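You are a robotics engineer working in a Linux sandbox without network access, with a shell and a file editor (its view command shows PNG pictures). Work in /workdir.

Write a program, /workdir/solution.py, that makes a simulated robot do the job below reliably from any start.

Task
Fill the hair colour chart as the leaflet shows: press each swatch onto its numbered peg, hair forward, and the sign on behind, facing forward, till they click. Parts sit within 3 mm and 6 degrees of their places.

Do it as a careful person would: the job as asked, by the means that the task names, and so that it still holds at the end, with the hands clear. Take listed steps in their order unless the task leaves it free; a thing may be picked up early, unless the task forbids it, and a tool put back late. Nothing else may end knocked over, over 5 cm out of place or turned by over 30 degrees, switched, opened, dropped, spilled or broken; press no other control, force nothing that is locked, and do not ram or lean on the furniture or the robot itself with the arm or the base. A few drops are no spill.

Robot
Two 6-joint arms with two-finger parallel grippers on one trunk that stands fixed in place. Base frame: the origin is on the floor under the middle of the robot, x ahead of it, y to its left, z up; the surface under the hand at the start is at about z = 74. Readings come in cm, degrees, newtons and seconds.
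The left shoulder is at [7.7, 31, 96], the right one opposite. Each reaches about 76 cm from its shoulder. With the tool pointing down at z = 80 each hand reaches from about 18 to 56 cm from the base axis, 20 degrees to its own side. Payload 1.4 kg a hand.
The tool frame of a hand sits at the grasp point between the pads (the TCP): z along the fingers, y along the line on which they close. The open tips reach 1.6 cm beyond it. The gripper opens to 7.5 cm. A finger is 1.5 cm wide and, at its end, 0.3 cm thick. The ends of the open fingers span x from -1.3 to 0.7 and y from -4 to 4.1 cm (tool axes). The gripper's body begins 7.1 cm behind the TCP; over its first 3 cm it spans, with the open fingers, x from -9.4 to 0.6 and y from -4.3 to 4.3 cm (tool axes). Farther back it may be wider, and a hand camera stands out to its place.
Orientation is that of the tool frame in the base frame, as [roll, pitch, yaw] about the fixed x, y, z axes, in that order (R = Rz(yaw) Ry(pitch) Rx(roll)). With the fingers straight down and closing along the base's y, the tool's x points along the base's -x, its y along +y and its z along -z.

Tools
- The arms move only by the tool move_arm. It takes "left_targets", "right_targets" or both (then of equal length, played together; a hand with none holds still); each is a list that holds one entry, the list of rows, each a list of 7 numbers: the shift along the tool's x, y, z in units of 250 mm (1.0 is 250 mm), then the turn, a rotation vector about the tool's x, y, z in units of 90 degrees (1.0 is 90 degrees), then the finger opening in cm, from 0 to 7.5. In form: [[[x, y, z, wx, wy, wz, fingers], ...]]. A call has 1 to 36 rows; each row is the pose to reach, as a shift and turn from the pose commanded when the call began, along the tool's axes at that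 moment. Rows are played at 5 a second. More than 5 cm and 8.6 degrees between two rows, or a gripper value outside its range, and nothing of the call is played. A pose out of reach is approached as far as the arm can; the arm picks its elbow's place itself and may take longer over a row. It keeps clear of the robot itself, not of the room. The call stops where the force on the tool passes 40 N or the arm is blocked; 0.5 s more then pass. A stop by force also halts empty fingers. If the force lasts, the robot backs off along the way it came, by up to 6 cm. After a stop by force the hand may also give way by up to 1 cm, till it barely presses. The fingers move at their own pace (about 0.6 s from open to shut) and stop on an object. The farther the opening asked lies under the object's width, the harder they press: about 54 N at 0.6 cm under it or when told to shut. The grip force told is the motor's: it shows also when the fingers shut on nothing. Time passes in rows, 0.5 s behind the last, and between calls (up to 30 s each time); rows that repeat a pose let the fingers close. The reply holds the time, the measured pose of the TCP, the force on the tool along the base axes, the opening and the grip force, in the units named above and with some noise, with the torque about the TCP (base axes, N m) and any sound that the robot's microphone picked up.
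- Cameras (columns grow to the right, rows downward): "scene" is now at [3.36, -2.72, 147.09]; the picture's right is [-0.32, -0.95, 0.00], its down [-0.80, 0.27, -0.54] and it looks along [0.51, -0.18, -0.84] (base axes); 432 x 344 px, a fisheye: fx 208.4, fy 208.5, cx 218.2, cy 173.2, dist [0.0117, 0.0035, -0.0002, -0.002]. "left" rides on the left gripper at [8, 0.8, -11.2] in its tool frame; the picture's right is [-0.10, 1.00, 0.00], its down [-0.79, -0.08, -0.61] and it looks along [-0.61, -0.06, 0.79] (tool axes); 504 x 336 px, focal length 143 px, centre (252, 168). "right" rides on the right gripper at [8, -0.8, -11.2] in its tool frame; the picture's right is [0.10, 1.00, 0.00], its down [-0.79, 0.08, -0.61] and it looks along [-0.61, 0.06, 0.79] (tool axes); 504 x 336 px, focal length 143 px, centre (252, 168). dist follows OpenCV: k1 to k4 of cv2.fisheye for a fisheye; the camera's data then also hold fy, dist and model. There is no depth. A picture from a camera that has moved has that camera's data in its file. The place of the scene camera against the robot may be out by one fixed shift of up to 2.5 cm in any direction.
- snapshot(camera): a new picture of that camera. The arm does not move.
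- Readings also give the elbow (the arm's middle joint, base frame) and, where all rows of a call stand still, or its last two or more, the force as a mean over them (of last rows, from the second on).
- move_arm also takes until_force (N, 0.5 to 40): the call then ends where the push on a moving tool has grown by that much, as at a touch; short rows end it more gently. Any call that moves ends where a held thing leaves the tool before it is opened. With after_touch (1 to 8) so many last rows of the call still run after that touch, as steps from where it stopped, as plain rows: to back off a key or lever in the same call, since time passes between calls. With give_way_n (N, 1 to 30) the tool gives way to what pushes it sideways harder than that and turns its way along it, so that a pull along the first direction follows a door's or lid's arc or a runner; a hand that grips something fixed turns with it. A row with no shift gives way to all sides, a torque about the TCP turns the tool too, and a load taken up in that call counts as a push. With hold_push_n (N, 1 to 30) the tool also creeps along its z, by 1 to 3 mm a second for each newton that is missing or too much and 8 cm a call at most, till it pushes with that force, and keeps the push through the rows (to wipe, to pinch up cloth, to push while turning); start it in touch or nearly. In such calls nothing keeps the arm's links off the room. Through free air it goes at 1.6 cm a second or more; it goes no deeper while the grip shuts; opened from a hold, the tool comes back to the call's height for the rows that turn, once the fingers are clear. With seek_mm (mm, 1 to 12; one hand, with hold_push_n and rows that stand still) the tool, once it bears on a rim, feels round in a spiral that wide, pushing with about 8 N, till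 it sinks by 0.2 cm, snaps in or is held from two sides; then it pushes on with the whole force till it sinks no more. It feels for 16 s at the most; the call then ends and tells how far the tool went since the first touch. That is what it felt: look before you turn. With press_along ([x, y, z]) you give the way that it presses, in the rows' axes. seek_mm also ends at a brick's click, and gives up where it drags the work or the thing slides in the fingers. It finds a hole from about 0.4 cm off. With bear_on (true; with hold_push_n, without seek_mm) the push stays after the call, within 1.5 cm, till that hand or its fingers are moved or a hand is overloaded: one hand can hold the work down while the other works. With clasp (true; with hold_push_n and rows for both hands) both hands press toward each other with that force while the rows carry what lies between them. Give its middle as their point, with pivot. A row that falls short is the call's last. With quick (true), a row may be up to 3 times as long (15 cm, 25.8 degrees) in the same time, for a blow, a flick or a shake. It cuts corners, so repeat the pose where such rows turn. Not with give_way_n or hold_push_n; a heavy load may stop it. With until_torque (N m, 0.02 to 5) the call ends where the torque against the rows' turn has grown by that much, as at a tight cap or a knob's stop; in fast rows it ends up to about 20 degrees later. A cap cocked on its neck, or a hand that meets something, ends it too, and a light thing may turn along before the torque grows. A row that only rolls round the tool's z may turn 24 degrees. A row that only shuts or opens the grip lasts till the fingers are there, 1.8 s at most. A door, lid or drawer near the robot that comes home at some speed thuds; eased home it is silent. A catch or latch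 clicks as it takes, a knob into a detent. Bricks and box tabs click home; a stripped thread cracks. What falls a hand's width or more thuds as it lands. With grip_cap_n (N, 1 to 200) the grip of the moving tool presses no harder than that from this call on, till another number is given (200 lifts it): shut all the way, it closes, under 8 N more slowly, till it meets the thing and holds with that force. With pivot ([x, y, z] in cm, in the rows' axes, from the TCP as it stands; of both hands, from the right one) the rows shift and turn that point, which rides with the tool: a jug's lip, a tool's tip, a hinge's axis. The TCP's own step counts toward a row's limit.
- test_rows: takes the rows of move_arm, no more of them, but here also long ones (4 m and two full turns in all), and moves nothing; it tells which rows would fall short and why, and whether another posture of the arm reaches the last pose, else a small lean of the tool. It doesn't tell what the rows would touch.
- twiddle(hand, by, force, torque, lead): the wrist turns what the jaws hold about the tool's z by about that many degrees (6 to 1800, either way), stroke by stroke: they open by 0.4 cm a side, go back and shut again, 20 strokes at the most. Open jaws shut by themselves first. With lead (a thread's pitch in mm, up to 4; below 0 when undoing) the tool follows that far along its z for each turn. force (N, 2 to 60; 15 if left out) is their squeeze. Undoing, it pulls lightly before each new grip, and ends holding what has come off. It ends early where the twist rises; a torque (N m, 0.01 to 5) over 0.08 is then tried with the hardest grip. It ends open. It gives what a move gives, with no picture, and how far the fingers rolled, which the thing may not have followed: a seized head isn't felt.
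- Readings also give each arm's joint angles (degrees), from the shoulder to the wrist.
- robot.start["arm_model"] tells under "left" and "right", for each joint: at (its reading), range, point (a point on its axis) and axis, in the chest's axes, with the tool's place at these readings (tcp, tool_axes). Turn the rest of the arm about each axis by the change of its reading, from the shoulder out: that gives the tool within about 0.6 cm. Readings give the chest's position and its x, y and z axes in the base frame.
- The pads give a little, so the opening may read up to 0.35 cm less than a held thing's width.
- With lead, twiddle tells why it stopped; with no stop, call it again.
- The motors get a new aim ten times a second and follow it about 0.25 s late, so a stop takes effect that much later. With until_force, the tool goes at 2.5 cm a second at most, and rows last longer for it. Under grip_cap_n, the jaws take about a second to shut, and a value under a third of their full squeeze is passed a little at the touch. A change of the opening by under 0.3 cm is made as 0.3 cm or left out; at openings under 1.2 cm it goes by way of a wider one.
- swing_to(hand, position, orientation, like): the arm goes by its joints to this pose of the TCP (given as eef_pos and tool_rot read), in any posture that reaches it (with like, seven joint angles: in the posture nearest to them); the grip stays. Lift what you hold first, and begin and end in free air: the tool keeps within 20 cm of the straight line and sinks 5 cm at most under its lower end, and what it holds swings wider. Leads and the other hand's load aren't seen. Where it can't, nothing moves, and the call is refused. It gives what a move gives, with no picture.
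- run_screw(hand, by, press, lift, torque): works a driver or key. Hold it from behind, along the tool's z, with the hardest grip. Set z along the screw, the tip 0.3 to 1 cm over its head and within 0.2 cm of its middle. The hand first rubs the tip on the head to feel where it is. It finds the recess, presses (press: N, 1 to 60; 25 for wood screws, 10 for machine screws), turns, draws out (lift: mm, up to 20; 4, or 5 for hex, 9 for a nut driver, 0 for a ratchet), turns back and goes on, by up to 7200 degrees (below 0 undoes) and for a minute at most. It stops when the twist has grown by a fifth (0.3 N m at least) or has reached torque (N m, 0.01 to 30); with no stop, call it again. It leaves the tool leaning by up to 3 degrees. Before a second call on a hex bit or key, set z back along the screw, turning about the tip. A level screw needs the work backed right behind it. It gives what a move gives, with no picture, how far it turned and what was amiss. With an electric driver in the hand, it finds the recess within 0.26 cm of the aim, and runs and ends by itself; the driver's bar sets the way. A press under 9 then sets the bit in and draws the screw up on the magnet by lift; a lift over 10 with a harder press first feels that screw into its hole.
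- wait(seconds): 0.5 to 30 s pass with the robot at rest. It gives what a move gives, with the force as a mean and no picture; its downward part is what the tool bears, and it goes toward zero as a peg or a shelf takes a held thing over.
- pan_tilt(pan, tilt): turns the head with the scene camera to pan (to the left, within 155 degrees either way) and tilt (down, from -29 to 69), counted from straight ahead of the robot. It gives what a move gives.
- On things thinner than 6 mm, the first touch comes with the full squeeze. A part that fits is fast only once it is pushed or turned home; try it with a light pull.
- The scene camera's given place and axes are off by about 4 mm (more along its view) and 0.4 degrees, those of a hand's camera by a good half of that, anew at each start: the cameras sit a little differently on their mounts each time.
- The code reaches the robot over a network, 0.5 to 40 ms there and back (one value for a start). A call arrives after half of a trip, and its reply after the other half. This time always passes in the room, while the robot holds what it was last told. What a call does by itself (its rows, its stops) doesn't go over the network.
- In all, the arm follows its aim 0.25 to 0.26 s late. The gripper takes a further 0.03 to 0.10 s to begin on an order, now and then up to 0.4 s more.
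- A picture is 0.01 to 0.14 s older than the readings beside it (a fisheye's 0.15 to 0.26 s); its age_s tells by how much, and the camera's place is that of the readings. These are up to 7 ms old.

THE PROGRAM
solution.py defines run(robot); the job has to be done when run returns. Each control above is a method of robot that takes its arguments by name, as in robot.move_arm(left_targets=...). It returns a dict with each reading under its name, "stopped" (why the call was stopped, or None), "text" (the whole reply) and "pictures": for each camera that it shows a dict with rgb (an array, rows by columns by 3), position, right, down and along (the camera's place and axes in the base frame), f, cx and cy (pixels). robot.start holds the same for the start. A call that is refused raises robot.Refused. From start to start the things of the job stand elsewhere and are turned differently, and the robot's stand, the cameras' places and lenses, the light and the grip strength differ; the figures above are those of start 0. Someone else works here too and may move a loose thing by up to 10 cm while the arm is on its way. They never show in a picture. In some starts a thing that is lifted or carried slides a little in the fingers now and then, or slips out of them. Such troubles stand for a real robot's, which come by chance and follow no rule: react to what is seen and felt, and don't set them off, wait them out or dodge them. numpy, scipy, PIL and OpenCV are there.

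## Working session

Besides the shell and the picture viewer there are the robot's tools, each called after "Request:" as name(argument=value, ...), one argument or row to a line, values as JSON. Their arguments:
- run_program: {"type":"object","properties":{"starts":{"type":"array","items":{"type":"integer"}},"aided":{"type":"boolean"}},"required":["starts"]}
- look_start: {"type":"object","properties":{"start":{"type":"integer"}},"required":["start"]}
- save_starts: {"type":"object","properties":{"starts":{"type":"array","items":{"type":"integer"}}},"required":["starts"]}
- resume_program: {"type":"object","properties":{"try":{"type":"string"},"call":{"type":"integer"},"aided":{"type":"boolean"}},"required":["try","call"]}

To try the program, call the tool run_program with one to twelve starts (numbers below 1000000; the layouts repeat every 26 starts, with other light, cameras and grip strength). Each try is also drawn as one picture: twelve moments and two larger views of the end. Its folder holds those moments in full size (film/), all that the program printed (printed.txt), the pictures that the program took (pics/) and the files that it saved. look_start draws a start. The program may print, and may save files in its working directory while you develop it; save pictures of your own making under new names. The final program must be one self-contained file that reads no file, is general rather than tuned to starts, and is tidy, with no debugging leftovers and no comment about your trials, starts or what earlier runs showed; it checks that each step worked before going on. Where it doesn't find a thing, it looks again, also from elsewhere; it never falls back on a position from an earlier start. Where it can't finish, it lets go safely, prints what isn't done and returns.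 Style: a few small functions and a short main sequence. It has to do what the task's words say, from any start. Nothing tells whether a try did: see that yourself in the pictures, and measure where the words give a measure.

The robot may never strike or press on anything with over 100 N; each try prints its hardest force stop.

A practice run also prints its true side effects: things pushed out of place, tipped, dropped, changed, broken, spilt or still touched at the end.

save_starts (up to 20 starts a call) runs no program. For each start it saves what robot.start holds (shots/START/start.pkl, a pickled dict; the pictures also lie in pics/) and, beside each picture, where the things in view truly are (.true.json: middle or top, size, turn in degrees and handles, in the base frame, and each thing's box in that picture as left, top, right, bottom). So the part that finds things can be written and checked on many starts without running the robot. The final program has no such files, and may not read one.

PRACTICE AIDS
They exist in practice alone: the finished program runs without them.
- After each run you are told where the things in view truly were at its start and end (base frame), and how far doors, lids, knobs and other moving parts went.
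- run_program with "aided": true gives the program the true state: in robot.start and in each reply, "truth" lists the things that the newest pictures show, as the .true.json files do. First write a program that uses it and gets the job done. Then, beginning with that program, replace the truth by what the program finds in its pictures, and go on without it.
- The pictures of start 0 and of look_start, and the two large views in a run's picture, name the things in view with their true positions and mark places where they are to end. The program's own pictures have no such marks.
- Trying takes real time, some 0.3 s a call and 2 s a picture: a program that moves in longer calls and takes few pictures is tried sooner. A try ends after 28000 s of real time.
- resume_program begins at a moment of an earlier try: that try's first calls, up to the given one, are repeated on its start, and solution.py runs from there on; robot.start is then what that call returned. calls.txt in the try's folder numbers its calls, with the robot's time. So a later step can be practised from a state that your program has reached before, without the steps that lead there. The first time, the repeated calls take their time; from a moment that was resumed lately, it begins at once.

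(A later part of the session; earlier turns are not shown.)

```bash
cd /workdir; ls dev; ls
```

```text
G.json
bak1
bak2
bak3
bak4
base.py
chk.py
clipfit.py
ed.py
ex1.py
ex10.py
ex11.py
ex12.py
ex2.py
ex3.py
ex4.py
ex5.py
ex6.py
ex7.py
ex8.py
ex9.py
exc.py
fingfit.py
fitall.py
hook.py
kfit.py
kin.py
lay.py
lg.py
mk.sh
mont.py
p1_geometry.py
p2_vision.py
p3_arm.py
p4_survey.py
p5_table.py
p6_plan.py
p7_skills.py
p8_main.py
plot.py
reach.py
reach2.py
rect.py
sm.py
stiff.py
t1.py
t10.py
t11.py
t12.py
t13.py
t14.py
t15.py
t16.py
t17.py
t18.py
t19.py
t2.py
t20.py
t21.py
t22.py
t23.py
t24.py
t25.py
t3.py
t4.py
t5.py
t6.py
t7.py
t8.py
t9.py
t_col.py
t_plan.py
t_sv.py
t_sw.py
views.pkl
vis0.py
vis1.py
vw.py
zs.py
dev
pics
runs
shots
solution.py
start0
```

```bash
cd /workdir/dev; cat p1_*.py p2_*.py
```

```text
"""Fill the hair colour chart: twelve swatches and the sign are pressed onto their pegs.

The head camera maps the table. Each arm calibrates itself on the board, and its hand camera
guides every grasp and insertion. Units are cm and degrees; poses are 4 x 4 matrices.
"""
import contextlib
import copy
import itertools
from collections import namedtuple

import cv2
import numpy as np
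from scipy.optimize import least_squares
from scipy.spatial.transform import Rotation

# ---------------------------------------------------------------- the things of the job

TABLE_Z = 74.0
BOARD_SIZE = (31.0, 23.0, 1.4)      # frame: middle of the top, x to the right, y to the back
BOARD_Z = TABLE_Z + BOARD_SIZE[2]
PEG_SIZE = (1.36, 0.58, 0.64)
PEG_TOP = 0.8                       # a part that misses its peg rests at this height
CLIP_SIZE = (2.6, 1.8, 1.8)         # frame: middle of the underside, hair along -y
HAIR_END = -6.5
HAIR_DROOP = 10                     # upside down, a swatch tips onto its hair by this angle
SIGN_FOOT = (17.0, 2.2, 1.8)        # frame: middle of the underside, lettering towards -y
SIGN_PANEL = (16.9, 0.5, 5.0)
SIGN_HEIGHT = SIGN_FOOT[2] + SIGN_PANEL[2]

# In the leaflet's order: the back row from the left, then the front row.
SWATCHES = ("black", "chestnut", "copper", "golden", "platinum", "slate grey",
            "cherry red", "rose pink", "violet", "ink blue", "teal", "moss green")
# How far each lock of hair bends to the side, per length.
HAIR_SWEEP = dict(zip(SWATCHES, (0.15, -0.06, 0.06, -0.11, 0.1, -0.33, 0.05, 0.03, -0.09, -0.14, 0.03, -0.1)))
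SIGN = "sign"
PLACES = {name: ((i % 6 - 2.5) * 4.9, 5.8 if i < 6 else -3.6, 0.0) for i, name in enumerate(SWATCHES)}
PLACES[SIGN] = (0.0, 9.9, 0.0)
SIGN_PEGS = ((-5.0, 9.9, 0.0), (5.0, 9.9, 0.0))
DOT_OFFSET, DOT_RADIUS = -5.0, 0.9
# How a swatch lies; a stranded one is on the board or across other things.
UPRIGHT, ON_SIDE, UPSIDE_DOWN, STRANDED = range(4)


class Setback(Exception):
    """A step did not work; the caller looks again and retries."""


# ---------------------------------------------------------------- poses

def pose(turn=(0, 0, 0), shift=(0, 0, 0)):
    """Pose(s) from rotation vector(s) and shift(s)."""
    turn, shift = np.broadcast_arrays(np.asarray(turn, float), np.asarray(shift, float))
    T = np.zeros(turn.shape[:-1] + (4, 4))
    T[..., :3, :3] = Rotation.from_rotvec(np.radians(turn.reshape(-1, 3))).as_matrix().reshape(T[..., :3, :3].shape)
    T[..., :3, 3], T[..., 3, 3] = shift, 1
    return T


def at(x=0.0, y=0.0, z=0.0, yaw=0.0):
    x, y, z, yaw = np.broadcast_arrays(x, y, z, yaw)
    return pose(np.stack([0 * yaw, 0 * yaw, yaw], -1), np.stack([x, y, z], -1))


def from_vector(v):
    return pose(v[..., :3], v[..., 3:])


def to_vector(T):
    return np.r_[np.degrees(Rotation.from_matrix(T[:3, :3]).as_rotvec()), T[:3, 3]]


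def inv(T):
    return np.linalg.inv(T)


def carry(T, points):
    """Points mapped by a pose, or by each of a stack of poses."""
    moved = np.asarray(points, float) @ np.swapaxes(T[..., :3, :3], -1, -2)
    return moved + (T[..., None, :3, 3] if T.ndim > 2 else T[:3, 3])


def yaw_of(T):
    return np.degrees(np.arctan2(T[1, 0], T[0, 0]))


def levelled(T, z):
    return at(T[0, 3], T[1, 3], z, yaw_of(T))


def around(T, shift, turn, steps):
    """Poses on a grid round T, shifted and turned on the table."""
    moves = grid(span(shift, shift / steps), span(shift, shift / steps), span(turn, turn / steps))
    return at(*(T[:3, 3] + moves * (1, 1, 0)).T, moves[:, 2]) @ at(*-T[:3, 3]) @ T


def gap(A, B):
    """Distance and angle between two poses."""
    v = to_vector(inv(A) @ B)
    return np.linalg.norm(v[3:]), np.linalg.norm(v[:3])


def grid(*axes):
    return np.array(list(itertools.product(*axes)), float)


def span(half, step):
    return np.arange(-round(half / step), round(half / step) + 1) * step


# ---------------------------------------------------------------- the arm's kinematics

SIDES = {"left": 1, "right": -1}
JOINT_AXES = (2, 1, 1, 1, 0, 2)
LINKS = np.array([[2, 0, 0], [0, 0, 26.4], [-6, 0, 24.5], [0, 0, 7.4], [0, 0, 0], [4.39, 0, 16.62]])
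LINK_LOADS = ((1, 1.5, (0, 0, 13)), (2, 1.0, (-4, 0, 12)), (3, 0.9, (0, 0, 7)), (5, 0.75, (1.5, 0, 6)))
JOINT_LOW = np.array([-100, -25, 27, -84, -80, -113])
JOINT_HIGH = np.array([100, 105, 160, 85, 80, 113])
EASY_LOW = JOINT_LOW + (0, 0, 12, 0, 0, 0)      # with a straighter elbow the hand is not where it reads


def link_frames(q):
    """Frames of the six links and of the tool, seen from the arm's base."""
    frames, T = [], np.eye(4)
    for angle, axis, link in zip(q, JOINT_AXES, LINKS):
        T = T @ pose(np.eye(3)[axis] * angle)
        frames.append(T)
        T = T @ pose(shift=link)
    return frames + [T]


def forward(q):
    return link_frames(q)[-1]


def inverse(T):
    """Joint angles for tool pose(s) seen from the arm's base; out of reach, the elbow passes its limit."""
    R = T[..., :3, :3]
    wrist = T[..., :3, 3] - R @ LINKS[5]
    swing = np.arctan2(wrist[..., 1], wrist[..., 0])
    c, s = np.cos(swing)[..., None], np.sin(swing)[..., None]
    out, side, up = c * R[..., 0, :] + s * R[..., 1, :], c * R[..., 1, :] - s * R[..., 0, :], R[..., 2, :]
    pitch = np.arctan2(out[..., 2], up[..., 2]) % (2 * np.pi)
    r = np.hypot(wrist[..., 0], wrist[..., 1]) - LINKS[0, 0] - LINKS[3, 2] * np.sin(pitch)
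    h = wrist[..., 2] - LINKS[3, 2] * np.cos(pitch)
    a, b = np.linalg.norm(LINKS[1:3], axis=1)
    crook = np.arctan2(-LINKS[2, 0], LINKS[2, 2])
    elbow = crook + np.arccos(np.clip((r * r + h * h - a * a - b * b) / (2 * a * b), -1, 1))
    bend = np.maximum(elbow, np.radians(JOINT_LOW[2] - 1)) - crook
    shoulder = np.arctan2(r, h) - np.arctan2(b * np.sin(bend), a + b * np.cos(bend))
    lean, roll = np.arcsin(np.clip(-side[..., 2], -1, 1)), np.arctan2(side[..., 0], side[..., 1])
    return np.degrees(np.stack([swing, shoulder, elbow, pitch - shoulder - bend - crook, lean, roll], -1))


def joint_margin(q, low=EASY_LOW):
    return np.minimum(q - low, JOINT_HIGH - q).min(-1)


def jacobian(q):
    """Tool shift per degree of each joint."""
    frames = link_frames(q)
    return np.radians([np.cross(T[:3, axis], frames[-1][:3, 3] - T[:3, 3])
                       for T, axis in zip(frames, JOINT_AXES)]).T


def weight_torques(q):
    """Torques (N m) that the arm's own weight puts on its joints."""
    frames = link_frames(q)
    weights = [(link, carry(frames[link], point), mass) for link, mass, point in LINK_LOADS]
    return np.array([sum(mass * np.cross(point - T[:3, 3], [0, 0, -0.098]) @ T[:3, axis]
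                         for link, point, mass in weights if link >= joint)
                     for joint, (T, axis) in enumerate(zip(frames, JOINT_AXES))])


# ---------------------------------------------------------------- fitting edge models to hand camera pictures
# An edge sample is a row: point (3), direction (3), polarity. Outlines run anticlockwise as the
# camera sees them; polarity is 1 where the outside is brighter, -1 where darker, 0 where unknown.

Fit = namedtuple("Fit", "pose share count")


def line(a, b, count, polarity):
    a, b = np.asarray(a, float), np.asarray(b, float)
    points = a + (np.arange(count)[:, None] + 0.5) / count * (b - a)
    return np.c_[points, np.tile((b - a) / np.linalg.norm(b - a), (count, 1)), np.full(count, polarity)]


def box_edges(foot, size, eye, polarity, pitch=0.3, inset=0.2, face=None):
    """Silhouette of a box standing on `foot`, or the outline of its one face (axis, sign)."""
    half, unit = np.array(size) / 2, np.eye(3)
    centre = foot + unit[2] * half[2]
    faces = [(axis, sign) for axis in range(3) for sign in (-1, 1)]
    seen = [face] if face else [(a, s) for a, s in faces if s * (eye[a] - centre[a]) > half[a]]
    edges = []
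    for (a, s), (b, t) in itertools.product(seen, faces):
        if a != b and (b, t) not in seen:
            middle = centre + unit[a] * s * half[a] + unit[b] * t * half[b]
            length = max(half[3 - a - b] - inset, 0.05)
            along = np.cross(unit[a] * s, unit[b] * t) * length
            edges.append(line(middle - along, middle + along, int(np.ceil(2 * length / pitch)), polarity))
    return np.vstack(edges)


def board_edges(eye, filled=()):
    """The board's white top, the fields, dots and pegs that no part covers, and the sides of seated clips."""
    edges = [box_edges((0, 0, 0), (30.85, 22.9, 0), eye, -1, 0.8, 0.5, (2, 1))]
    if SIGN not in filled:
        edges += [box_edges(peg, PEG_SIZE, eye, 1) for peg in SIGN_PEGS]
    c, s = np.cos(np.arange(12) * np.pi / 6), np.sin(np.arange(12) * np.pi / 6)
    for name in SWATCHES:
        x, y, _ = place = PLACES[name]
        if name not in filled:
            edges.append(box_edges(place, PEG_SIZE, eye, 1))
            edges.append(box_edges((x, y - 2.8, 0), (4.05, 8.45, 0), eye, 1, 1.5, 0.6, (2, 1)))
            if name != "platinum":
                edges.append(np.c_[x + DOT_RADIUS * c, y + DOT_OFFSET + DOT_RADIUS * s, 0 * c, -s, c, 0 * c, 1 + 0 * c])
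        elif (distance := np.linalg.norm(eye - place)) < 24:
            sides = [box_edges(place, CLIP_SIZE, eye, 1, 0.5, 0.3, (axis, sign))
                     for axis, sign in ((0, -1), (0, 1), (1, 1)) if sign * (eye - place)[axis] > 0.35 * distance]
            edges += [side[side[:, 5] == 0] for side in sides]
    return unhidden(np.vstack(edges), eye, [PLACES[name][:2] for name in filled if name != SIGN])


def unhidden(edges, eye, swatches):
    """The edge samples that no seated swatch hides from the eye."""
    for height, front in ((0.5, -6.4), (1.0, -5.8), (1.5, -4.5), (1.75, -0.9)):
        rise = (height - edges[:, 2:3]) / (eye[2] - edges[:, 2:3])
        x, y = ((edges[:, :2] + rise * (eye[:2] - edges[:, :2]))[:, None] - np.reshape(swatches, (-1, 2))).T
        edges = edges[(rise[:, 0] < 0) | ~((np.abs(x) < 1.35) & (y > front) & (y < 0.95)).any(0)]
    return edges


def drooped(points):
    return carry(at(y=-0.9) @ pose((HAIR_DROOP, 0, 0)) @ at(y=0.9), points)


def part_edges(name, eye, posture=UPRIGHT):
    """A part's clear edges: the clip's white top, or the outlines of the sign's dark foot and its panel."""
    if name != SIGN:
        edges = box_edges((0, 0, 0), CLIP_SIZE[::-1 if posture == ON_SIDE else 1], eye, -1, 0.25, 0.2, (2, 1))
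        return np.c_[drooped(edges[:, :3]), edges[:, 3:]] if posture == UPSIDE_DOWN else edges
    panel = (0, 0, SIGN_FOOT[2]), SIGN_PANEL, eye
    foot = box_edges((0, 0, 0), SIGN_FOOT, eye, 1, 0.4)
    sight = foot[:, :3] - eye
    x, _, z = (eye + sight * (-eye[1] / sight[:, 1:2])).T
    foot = foot[(foot[:, 1] * eye[1] > 0) | (np.abs(x) > SIGN_FOOT[0] / 2 + 0.3) | (z > SIGN_HEIGHT + 0.5)]
    side = np.sign(eye[1])
    face = box_edges(*panel, -side, 0.5, 0.3, (1, side))
    if posture != UPRIGHT:
        return np.vstack([foot, face[face[:, 2] > SIGN_FOOT[2] + 1]])
    return np.vstack([foot, box_edges(*panel, -1, 0.5, 0.2, (2, 1)), face[(face[:, 3] == 0) & (eye[1] < -3)]])


def finger_edges(opening):
    edges = []
    for side in (1, -1):
        for ends in (((-0.98, 0, 1.0), (-2.77, 0, -1.5)), ((0.6, 0.55, -0.2), (0.6, 0.3, 1.2)),
                     ((0.6, 1.7, -3.5), (0.6, 0.85, -1.5))):
            a, b = (np.add(ends, (0, opening / 2, 0)) * (1, side, 1))[::side]
            edges.append(line(a, b, 10, 1))
    return np.vstack(edges)


def corners(foot, size):
    return foot + grid((-0.5, 0.5), (-0.5, 0.5), (0, 1)) * size


def gripper_hulls(opening):
    """Convex pieces of the gripper as its camera sees them, in the tool frame."""
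    finger = np.array([(0.6, 0, 1.7), (0.6, 0.3, 1.7), (-0.6, 0, 1.7), (-4.3, 0, -3.5), (0.6, 0, -6),
                       (0.6, 2.9, -5.8), (0.6, 2.4, -4.6), (-4.3, 2.9, -7)]) + (0, opening / 2, 0)
    return [finger, finger * (1, -1, 1), corners((-4.4, 0, -14), (10, 9.5, 8.4))]


def part_hulls(name, T):
    if name == SIGN:
        hulls = [corners((0, 0, 0), SIGN_FOOT), corners((0, 0, SIGN_FOOT[2]), SIGN_PANEL)]
    else:
        hulls = [corners((0, 0, 0), CLIP_SIZE), hair_hull(name)]
    return [carry(T, hull) for hull in hulls]


def hair_hull(name):
    return np.array([(side * half + HAIR_SWEEP[name] * (-y - 0.9), y, z) for side in (-1, 1) for half, y, top in
                     ((0.8, -0.9, 1.3), (1.3, -3.0, 1.6), (1.3, -4.8, 1.5), (0.7, HAIR_END, 1.0)) for z in (0.2, top)])


def sample(image, pixels):
    flat = pixels.reshape(-1, pixels.shape[-2], 2).astype(np.float32)
    values = cv2.remap(image, flat[..., 0], flat[..., 1], cv2.INTER_LINEAR, borderMode=cv2.BORDER_REPLICATE)
    return values.reshape(pixels.shape[:-1] + image.shape[2:])


class View:
    """A pinhole picture, with the camera's pose and a mask of what is in the way."""

    def __init__(self, picture, camera):
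        self.camera, self.f = camera, picture["f"]
        self.centre = np.array([picture["cx"], picture["cy"]]) - 0.5
        self.rgb = cv2.GaussianBlur(np.asarray(picture["rgb"], np.float32), (0, 0), 0.6)
        self.grey = self.rgb @ np.float32([0.5, 0.35, 0.15])
        self.hidden = np.zeros(self.grey.shape, np.uint8)

    def project(self, T, points):
        p = carry(inv(self.camera) @ T, points)
        return p[..., :2] / np.maximum(p[..., 2:], 0.5) * self.f + self.centre

    def eye(self, T):
        return (inv(T) @ self.camera)[:3, 3]

    def covered(self, hulls, rim=1):
        """Mask of what these convex hulls (world points) cover."""
        mask = np.zeros_like(self.hidden)
        for hull in hulls:
            if carry(inv(self.camera), hull)[:, 2].max() > 1:
                outline = cv2.convexHull(np.round(self.project(np.eye(4), hull)).astype(np.int32))
                cv2.fillConvexPoly(mask, outline, 1)
                cv2.polylines(mask, [outline], True, 1, rim)
        return mask

    def without(self, hulls):
        """A copy in which these hulls are masked too."""
        view = copy.copy(self)
        view.hidden = self.hidden | self.covered(hulls, 3)
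        return view

    def shows(self, pixels):
        size = np.array(self.grey.shape[::-1])
        index = np.clip(np.round(pixels), 0, size - 1).astype(int)
        return ((pixels > 4) & (pixels < size - 5)).all(-1) & (self.hidden[index[..., 1], index[..., 0]] == 0)

    def outline(self, T, edges):
        """Pixels and outward normals of edge samples."""
        pixels = self.project(T, edges[:, :3])
        along = self.project(T, edges[:, :3] + 0.01 * edges[:, 3:6]) - pixels
        return pixels, along[..., ::-1] * (-1, 1) / (np.linalg.norm(along, axis=-1, keepdims=True) + 1e-9)

    def find_edges(self, pixels, normals, polarity, reach):
        """Offset along each normal to the clearest edge within reach, and its contrast."""
        offsets = np.arange(-reach - 1, reach + 1.01, 0.5)
        rays = pixels[:, None] + offsets[:, None] * normals[:, None]
        profile = np.mean([sample(self.grey, rays + k * (normals[:, None, ::-1] * (1, -1))) for k in (-0.7, 0, 0.7)], 0)
        slope = profile[:, 2:] - profile[:, :-2]
        slope = np.where(polarity[:, None] == 0, np.abs(slope), slope * polarity[:, None])
        a, b, c, offsets = slope[:, :-2], slope[:, 1:-1], slope[:, 2:], offsets[2:-2]
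        peaks = b * (b >= a) * (b >= c)
        best = np.arange(len(b)), np.argmax(peaks * np.exp(-0.5 * (offsets / reach) ** 2), 1)
        vertex = (a - c)[best] / np.minimum((a - 2 * b + c)[best], -1e-6) / 4
        return offsets[best[1]] + np.clip(vertex, -0.5, 0.5), peaks[best]

    def edge_scores(self, poses, edges, blur):
        """How well the edges lie on the picture's contrasts, for each pose."""
        grey = cv2.GaussianBlur(np.log(self.grey + 15), (0, 0), blur)
        slopes = np.dstack(np.gradient(grey)[::-1]) * blur
        scores = []
        for chunk in np.array_split(poses, 1 + len(poses) * len(edges) // 200000):
            pixels, normals = self.outline(chunk, edges)
            slope = (sample(slopes, pixels) * normals).sum(-1) * edges[:, 6]
            scores.append((np.clip(slope, -0.06, 0.06) * self.shows(pixels)).mean(-1))
        return np.concatenate(scores)

    def fit(self, expected, edges, spread, start=None, reaches=(3, 2, 1.5, 1.5)):
        """The pose that lays the edges on the picture; `spread` is how far it may be from `expected`."""
        v = np.zeros(6) if start is None else to_vector(inv(expected) @ start)
        prior = np.diag(1 / np.square(spread))
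        for reach in reaches:
            pixels, normals = self.outline(expected @ from_vector(v), edges)
            offset, contrast = self.find_edges(pixels, normals, edges[:, 6], reach)
            shown, found = self.shows(pixels), pixels + offset[:, None] * normals
            trust = shown * np.clip((contrast - 1.5) / 5, 0, 1)
            for _ in range(3):
                trials = expected @ from_vector(v + np.vstack([np.zeros(6), 1e-3 * np.eye(6)]))
                misses = ((self.project(trials, edges[:, :3]) - found) * normals).sum(-1)
                J, miss = (misses[1:] - misses[0]) / 1e-3, misses[0]
                weight = trust / (1 + (3 * miss / reach) ** 2) / 0.4 ** 2
                v = v - np.linalg.solve((J * weight) @ J.T + prior, (J * weight) @ miss + prior @ v)
        count = int(((trust > 0.2) & (np.abs(miss) < 0.8)).sum())
        return Fit(expected @ from_vector(v), count / max(shown.sum(), 1), count)
```

```bash
cd /workdir/dev; cat p3_*.py p5_*.py
```

```text
# ---------------------------------------------------------------- one arm

STIFFNESS = np.array([1.2, 1.2, 1.2, 0.17, 0.17, 0.17])        # N m per degree
FRICTION = np.array([0.21, 0.8, 0.48, 0.39, 0.3, 0.3])         # degrees by which a joint trails its aim
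MOUNT_SPREAD = (0.15, 0.15, 0.15, 0.2, 0.2, 0.3)
# Calibration: base pose (6), joint zeros (6), sag of three joints per N m, play of the base joint.
ERROR_SPREAD = np.array([0.15, 0.15, 0.05, 2.5, 2.5, 0.4, 1, 0.7, 0.7, 3, 3, 3, 0.06, 0.06, 0.15, 0.1])
ERROR_MEAN = np.array([0] * 12 + [0.07, 0.05, 0.05, 0.22])


def yielding(q):
    """Degrees by which each joint's aim must lead it, per newton that the tool is to exert."""
    return np.degrees(jacobian(q).T) / 100 / STIFFNESS[:, None]


def camera_pose(picture):
    axes = np.array([picture["right"], picture["down"], picture["along"]], float).T
    return pose(np.degrees(Rotation.from_matrix(axes).as_rotvec()), picture["position"])


class Arm:
    """Moves by joint angles, making up for the joints' friction and for what the readings miss."""

    def __init__(self, robot, side):
        self.robot, self.side = robot, side
        self.home = at(6, 30 * SIDES[side], 96)
        self.error = ERROR_MEAN.astype(float)
        self.q, self.lag, self.clicks, self.pops = None, 0.0, 0, 0
        self.load, self.held = None, None               # the part held and its pose in the tool frame
        self.source, self.posture = None, UPRIGHT       # where and how it lay
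        self.as_taken, self.trusted, self.slides, self.parked = None, False, 0, False
        self.read(robot.start)
        self.aim, self.grip = self.q, min(self.opening, 7.5)
        self.mount = inv(self.home @ forward(self.q)) @ camera_pose(robot.start["pictures"][side])

    def read(self, reply):
        a, sign = np.array(reply[self.side + "_joint angles"]), SIDES[self.side]
        q = np.array([-sign * a[0], a[1], a[3], a[4], -sign * (a[5] - 90), -sign * a[6]])
        miss = reply[self.side + "_eef_pos"] - (self.home @ forward(q))[:3, 3]
        q = q + np.linalg.pinv(jacobian(q), 0.05) @ miss
        if self.q is not None:
            self.lag = np.clip(self.lag - (q[0] - self.q[0]) / max(self.error[15], 0.05), -1, 1)
        self.q, self.opening, self.reply = q, reply[self.side + "_width"], reply
        self.clicks += sum(str(reply.get("heard")).count(sound) for sound in ("snap", "click"))
        self.pops += str(reply.get("heard")).count("pop")       # a seated part has come off its peg

    def flex(self, q, error):
        """True joint angles less the read ones, without the base joint's play."""
        return error[6:12] + np.r_[0, error[12:15] * weight_torques(q)[1:4], 0, 0]

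    def true_pose(self, q, lag=0.0, error=None):
        error = self.error if error is None else error
        angles = q + self.flex(q, error) + np.eye(6)[0] * lag * error[15]
        return self.home @ from_vector(error[:6]) @ forward(angles)

    @property
    def tool(self):
        return self.true_pose(self.q, self.lag)

    def joints_for(self, T):
        """Joint readings at which the tool is truly at T (one pose or a stack)."""
        q = inverse(inv(self.home @ from_vector(self.error[:6])) @ T)
        return q - self.flex(q if q.ndim == 1 else np.array([0, 50, 60, 60, 0, 0]), self.error)

    def play(self, aims, grip=None):
        """Send joint aims to the motors, as rows no longer than the robot takes."""
        self.grip, self.parked = self.grip if grip is None else float(np.clip(grip, 0, 7.5)), False
        path = [self.aim]
        for aim in np.clip(aims, JOINT_LOW - 1, JOINT_HIGH + 1):
            distance, angle = gap(forward(path[-1]), forward(aim))
            count = 1 + int(max(distance / 3.5, angle / 6, np.abs(aim - path[-1]).max() / 6))
            path += list(np.linspace(path[-1], aim, count + 1)[1:])
        for first in range(1, len(path), 36):
            chunk = path[first:first + 36]
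            steps = [to_vector(inv(forward(self.aim)) @ forward(aim)) for aim in chunk]
            rows = [[*map(float, v[3:] / 25), *map(float, v[:3] / 90), self.grip] for v in steps]
            self.read(self.robot.move_arm(**{self.side + "_targets": [rows]}))
            self.aim = self.q if self.reply["stopped"] else chunk[-1]
            if self.reply["stopped"]:
                raise Setback(f"the {self.side} arm was stopped: {self.reply['stopped']}")

    def drag(self, step):
        """How far the aim must lead the joints to move them by this step."""
        friction = FRICTION * (1 + 0.06 * np.eye(6)[1] * (weight_torques(self.q)[1] - 10))
        return friction * np.clip(step / 0.08, -1, 1)

    def glide(self, path, grip=None, hold=1, lead=0.0):
        """Move through joint positions; with a lead, the motors bear on whatever is in touch."""
        if joint_margin(path[-1], JOINT_LOW) < -2.5:
            raise Setback(f"the {self.side} arm cannot reach that far")
        aims = [q + lead + self.drag(q - previous) for q, previous in zip(path, [self.q, *path])]
        self.play(aims + aims[-1:] * hold, grip)

    def joints_to(self, T):
        """Like joints_for, but taking up the base joint's play from where it is now."""
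        q = self.joints_for(T)
        step = q[0] - (self.q[0] + self.lag * self.error[15])
        q[0] = self.q[0] if abs(step) < 0.05 else q[0] + np.sign(step) * self.error[15]
        return q

    def within_reach(self, T):
        """T, drawn towards the arm's base as far as the elbow needs."""
        inward = (self.home - T)[:2, 3] / np.linalg.norm((self.home - T)[:2, 3])
        poses = at(*np.outer(inward, np.arange(0, 12, 0.2))) @ T
        return poses[np.argmax(self.joints_for(poses)[:, 2] > EASY_LOW[2] + 3)]

    def straight(self, T, grip=None, lead=0.0):
        """Move the tool along a straight line."""
        start = self.tool
        v = to_vector(inv(start) @ T)
        count = 1 + int(max(np.linalg.norm(v[3:]) / 1.5, np.linalg.norm(v[:3]) / 4.5))
        self.glide([self.joints_to(start @ from_vector(v * k / count)) for k in range(1, count + 1)], grip, 0, lead)

    def rise(self, height):
        self.straight(self.within_reach(at(z=height) @ self.tool))

    def settle(self, T, tolerance, tries=4):
        """Close in on T, urging on the joints that stick; returns the distance left."""
        lead = np.zeros(6)
        for attempt in range(tries):
            distance, angle = gap(self.tool, T)
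            if distance < tolerance and angle < 1:
                break
            if attempt == 2 and distance > 0.4:
                self.rest()
            step = self.joints_to(T) - self.q
            self.straight(T, lead=lead)
            left = self.joints_to(T) - self.q
            lead = np.where(left * step > 0, lead + np.clip(0.7 * left, -0.5, 0.5), 0)
        return gap(self.tool, T)[0]

    def set_grip(self, opening):
        self.play([self.q] * 4, opening)

    def rest(self):
        """Tell the robot the present pose outright, so that rows count from a known aim."""
        T = self.home @ forward(self.q)
        angles = Rotation.from_matrix(T[:3, :3]).as_euler("xyz", degrees=True)
        self.aim = self.q
        self.read(self.robot.swing_to(hand=self.side, position=T[:3, 3].tolist(), orientation=angles.tolist(),
                                      like=self.reply[self.side + "_joint angles"]))

    def look(self, masked=True):
        self.play([self.q])
        if self.q[2] < EASY_LOW[2] + 6:      # the camera of a stretched arm is slow to come to rest
            self.read(self.robot.wait(seconds=2))
        view = View(self.robot.snapshot(camera=self.side)["pictures"][self.side], self.tool @ self.mount)
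        return view.without([carry(self.tool, hull) for hull in gripper_hulls(self.opening)] if masked else [])

    def find_fingers(self):
        """Correct the camera's mount by where it sees the fingers."""
        fit = self.look(masked=False).fit(self.tool, finger_edges(self.opening), MOUNT_SPREAD,
                                          reaches=(6, 4, 3, 2, 1.5))
        if fit.share > 0.75:
            self.mount = inv(fit.pose) @ self.tool @ self.mount
        return fit.share > 0.75

    def calibrate(self, sightings):
        """Fit the arm's errors to (joints, play, true tool pose) triples; returns each one's misfit."""
        def misfits(error):
            return np.array([to_vector(inv(self.true_pose(q, lag, error)) @ T) for q, lag, T in sightings])

        def residuals(error):
            return np.r_[(misfits(error) / (0.15, 0.15, 0.15, 0.07, 0.07, 0.07)).ravel(),
                         (error - ERROR_MEAN) / ERROR_SPREAD]

        self.error = least_squares(residuals, self.error, loss="soft_l1", f_scale=1.5, max_nfev=20).x
        return np.linalg.norm(misfits(self.error)[:, 3:], axis=1)



# ---------------------------------------------------------------- what lies where

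HEAD_VIEWS = ((0, 55), (14, 50), (-14, 50))
# The sign stands upright, lies face down or lies face up.
SIGN_POSTURES = pose([(0, 0, 0), (100, 0, 0), (-100, 0, 0)], [(0, 0, 0), (0, 0, 1.4), (0, 0, 1.4)])


def disk(diameter):
    return cv2.getStructuringElement(cv2.MORPH_ELLIPSE, (round(diameter / CELL) | 1,) * 2)


def clearance(heights, points):
    """How far the lowest of each set of points lies above a height map."""
    cells = np.clip(np.round(map_cells(points)), 0, np.subtract(heights.shape[::-1], 1))
    column, row = np.moveaxis(cells.astype(int), -1, 0)
    return (points[..., 2] - heights[row, column]).min(-1)


class Table:
    """The poses of the board and the loose parts, and the room that other things take."""

    def __init__(self):
        self.board, self.parts, self.filled = None, {}, []
        self.postures = dict.fromkeys(PLACES, UPRIGHT)
        self.misses = []                        # where a part was thought to be but the fingers found none
        self.home, self.pulls = None, 0         # where the board stood before it was drawn nearer, and how often
        self.head_drop, self.stale = None, True
        self.foreign = np.zeros(MAP_POINTS.shape[:2], bool)

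    def place(self, name):
        return self.board @ at(*PLACES[name])

    def board_hull(self):
        return carry(self.board, corners((0, 0, -BOARD_SIZE[2]), BOARD_SIZE))

    def hulls(self, but=()):
        poses = {**self.parts, **{name: self.place(name) for name in self.filled}}
        return [hull for name, T in poses.items() if name not in but for hull in part_hulls(name, T)]

    def heights(self, but=None, board=True):
        """A height map; foreign things at the back (the leaflet) count as rising steeply."""
        depth = cv2.distanceTransform(np.uint8(self.foreign & (MAP_POINTS[..., 0] > 60)), cv2.DIST_L2, 3) * CELL
        heights, hulls = np.float32(TABLE_Z + np.minimum(3 * depth, 27)), self.hulls([but])
        if board and self.board is not None:
            pegs = [corners(peg, np.multiply(PEG_SIZE, (1, 1, 2)))
                    for peg in (*PLACES.values(), *SIGN_PEGS) if peg != PLACES[SIGN]]
            hulls += [self.board_hull(), *carry(self.board, pegs)]
        for hull in sorted(hulls, key=lambda hull: hull[:, 2].max()):
            outline = cv2.convexHull(np.round(map_cells(hull)).astype(np.int32))
            cv2.fillConvexPoly(heights, outline, float(hull[:, 2].max()))
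        return heights

    def survey(self, picture, wanted):
        """Update the board's and the wanted parts' poses from a picture of the head camera."""
        if self.head_drop is None:      # the board's size tells how high the camera truly is
            self.head_drop = self.find_board(from_above(picture, 0), 1.5)[2, 3] - BOARD_Z
        view = from_above(picture, self.head_drop)
        self.board = levelled(self.find_board(view, 0.01), BOARD_Z)
        self.home, self.stale = self.home if self.pulls else self.board, False
        colours = Colours(view, self)
        known, postures, self.parts = self.parts, dict(self.postures), {}
        if SIGN in wanted:
            self.mask_foreign(colours, 11)
            self.find_sign(colours)
        self.mask_foreign(colours, 5.5)
        self.find_swatches(colours, [name for name in wanted if name != SIGN])
        for name, T in self.parts.items():
            if name in known and np.less(gap(known[name], T), (1.0, 15)).all():
                self.parts[name], self.postures[name] = known[name], postures[name]

    def find_board(self, view, height_spread):
        x, y, yaw = grid(np.arange(26, 70), np.arange(-30, 31), np.arange(0, 180, 4)).T
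        poses, outline = at(x, y, BOARD_Z, yaw), box_edges((0, 0, 0), (*BOARD_SIZE[:2], 0), None, -1, 4, 1, (2, 1))
        ways = poses[np.argmax(view.edge_scores(poses, outline, 3))] @ at(yaw=np.array([0, 180]))
        if self.filled:
            ways = [min(ways, key=lambda T: gap(T, self.board)[1])]
        fits = [view.fit(T, board_edges(view.eye(T), self.filled), (0.01, 0.01, 3, 1, 1, height_spread),
                         reaches=(5, 4, 3, 2, 2)) for T in ways]
        fit = max(fits, key=lambda fit: fit.share)
        if fit.share < 0.5:
            raise Setback("the board is not in sight")
        return fit.pose

    def mask_foreign(self, colours, width):
        """Mask the parts known so far, and all unknown things wider than this."""
        view = colours.view
        odd = cv2.morphologyEx(np.uint8(colours.oddness > 0.4), cv2.MORPH_CLOSE, disk(0.7))
        known = view.covered(self.hulls() + [self.board_hull()], 7)
        foreign = cv2.morphologyEx(odd & ~known, cv2.MORPH_OPEN, disk(width))
        view.hidden = view.covered(self.hulls(but=self.filled), 5) | cv2.dilate(foreign, disk(0.7))
        self.foreign = foreign > 0

    def odd_spots(self, colours, pitch):
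        """Points of the table or board where the picture shows something else."""
        view, step = colours.view, round(pitch / CELL)
        points = np.dstack([MAP_POINTS, np.full(MAP_POINTS.shape[:2], TABLE_Z + 1)])[::step, ::step]
        pixels = view.project(np.eye(4), points)
        on_table = (points[..., 0] > 20) & (np.abs(points[..., 1]) < 57)
        points = points[(sample(colours.oddness, pixels) > 0.2) & view.shows(pixels) & on_table]
        on_board = (np.abs(carry(inv(self.board), points)[:, :2]) < np.divide(BOARD_SIZE[:2], 2)).all(1)
        return np.c_[points[:, :2], np.where(on_board, BOARD_Z, TABLE_Z)]

    def find_sign(self, colours):
        spots = self.odd_spots(colours, 1.5)
        poses = at(*spots.T[..., None], np.arange(0, 360, 15)).reshape(-1, 4, 4)
        best = [poses[np.argmax(colours.likeness(SIGN, poses @ posture))] @ posture for posture in SIGN_POSTURES]
        found = [colours.refine(SIGN, T, ((1.5, 12, 3), (0.5, 4, 3))) for T in best]
        posture = int(np.argmax(np.subtract([score for _, score in found], (0, 0.1, 0.1))))     # in doubt, it stands
        if found[posture][1] > 0.25:
            self.parts[SIGN], self.postures[SIGN] = found[posture][0], posture

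    def find_swatches(self, colours, names):
        """Give each name its likeliest spot, the surest first; the board's print can deceive."""
        middles = at(*self.odd_spots(colours, 0.75).T[..., None], np.arange(0, 360, 15)).reshape(-1, 4, 4)
        poses = middles @ at(y=3)
        scores = np.array([colours.likeness(name, poses) - 0.15 * (poses[:, 2, 3] > TABLE_Z) for name in names])
        while scores.size and scores.max() > 0.08:
            index, best = np.unravel_index(np.argmax(scores), scores.shape)
            name = names[index]
            T = self.parts[name] = colours.refine(name, poses[best], ((0.6, 12, 3),))[0]
            self.postures[name] = STRANDED if T[2, 3] > TABLE_Z else UPRIGHT
            taken = carry(T, [(0, y, 0) for y in (0, -2, -4, -5.5)])[:, None, :2]
            scores[index] = -1
            for ends in (middles, poses):
                scores[:, np.linalg.norm(ends[:, :2, 3] - taken, axis=-1).min(0) < 1.7] = -1
```

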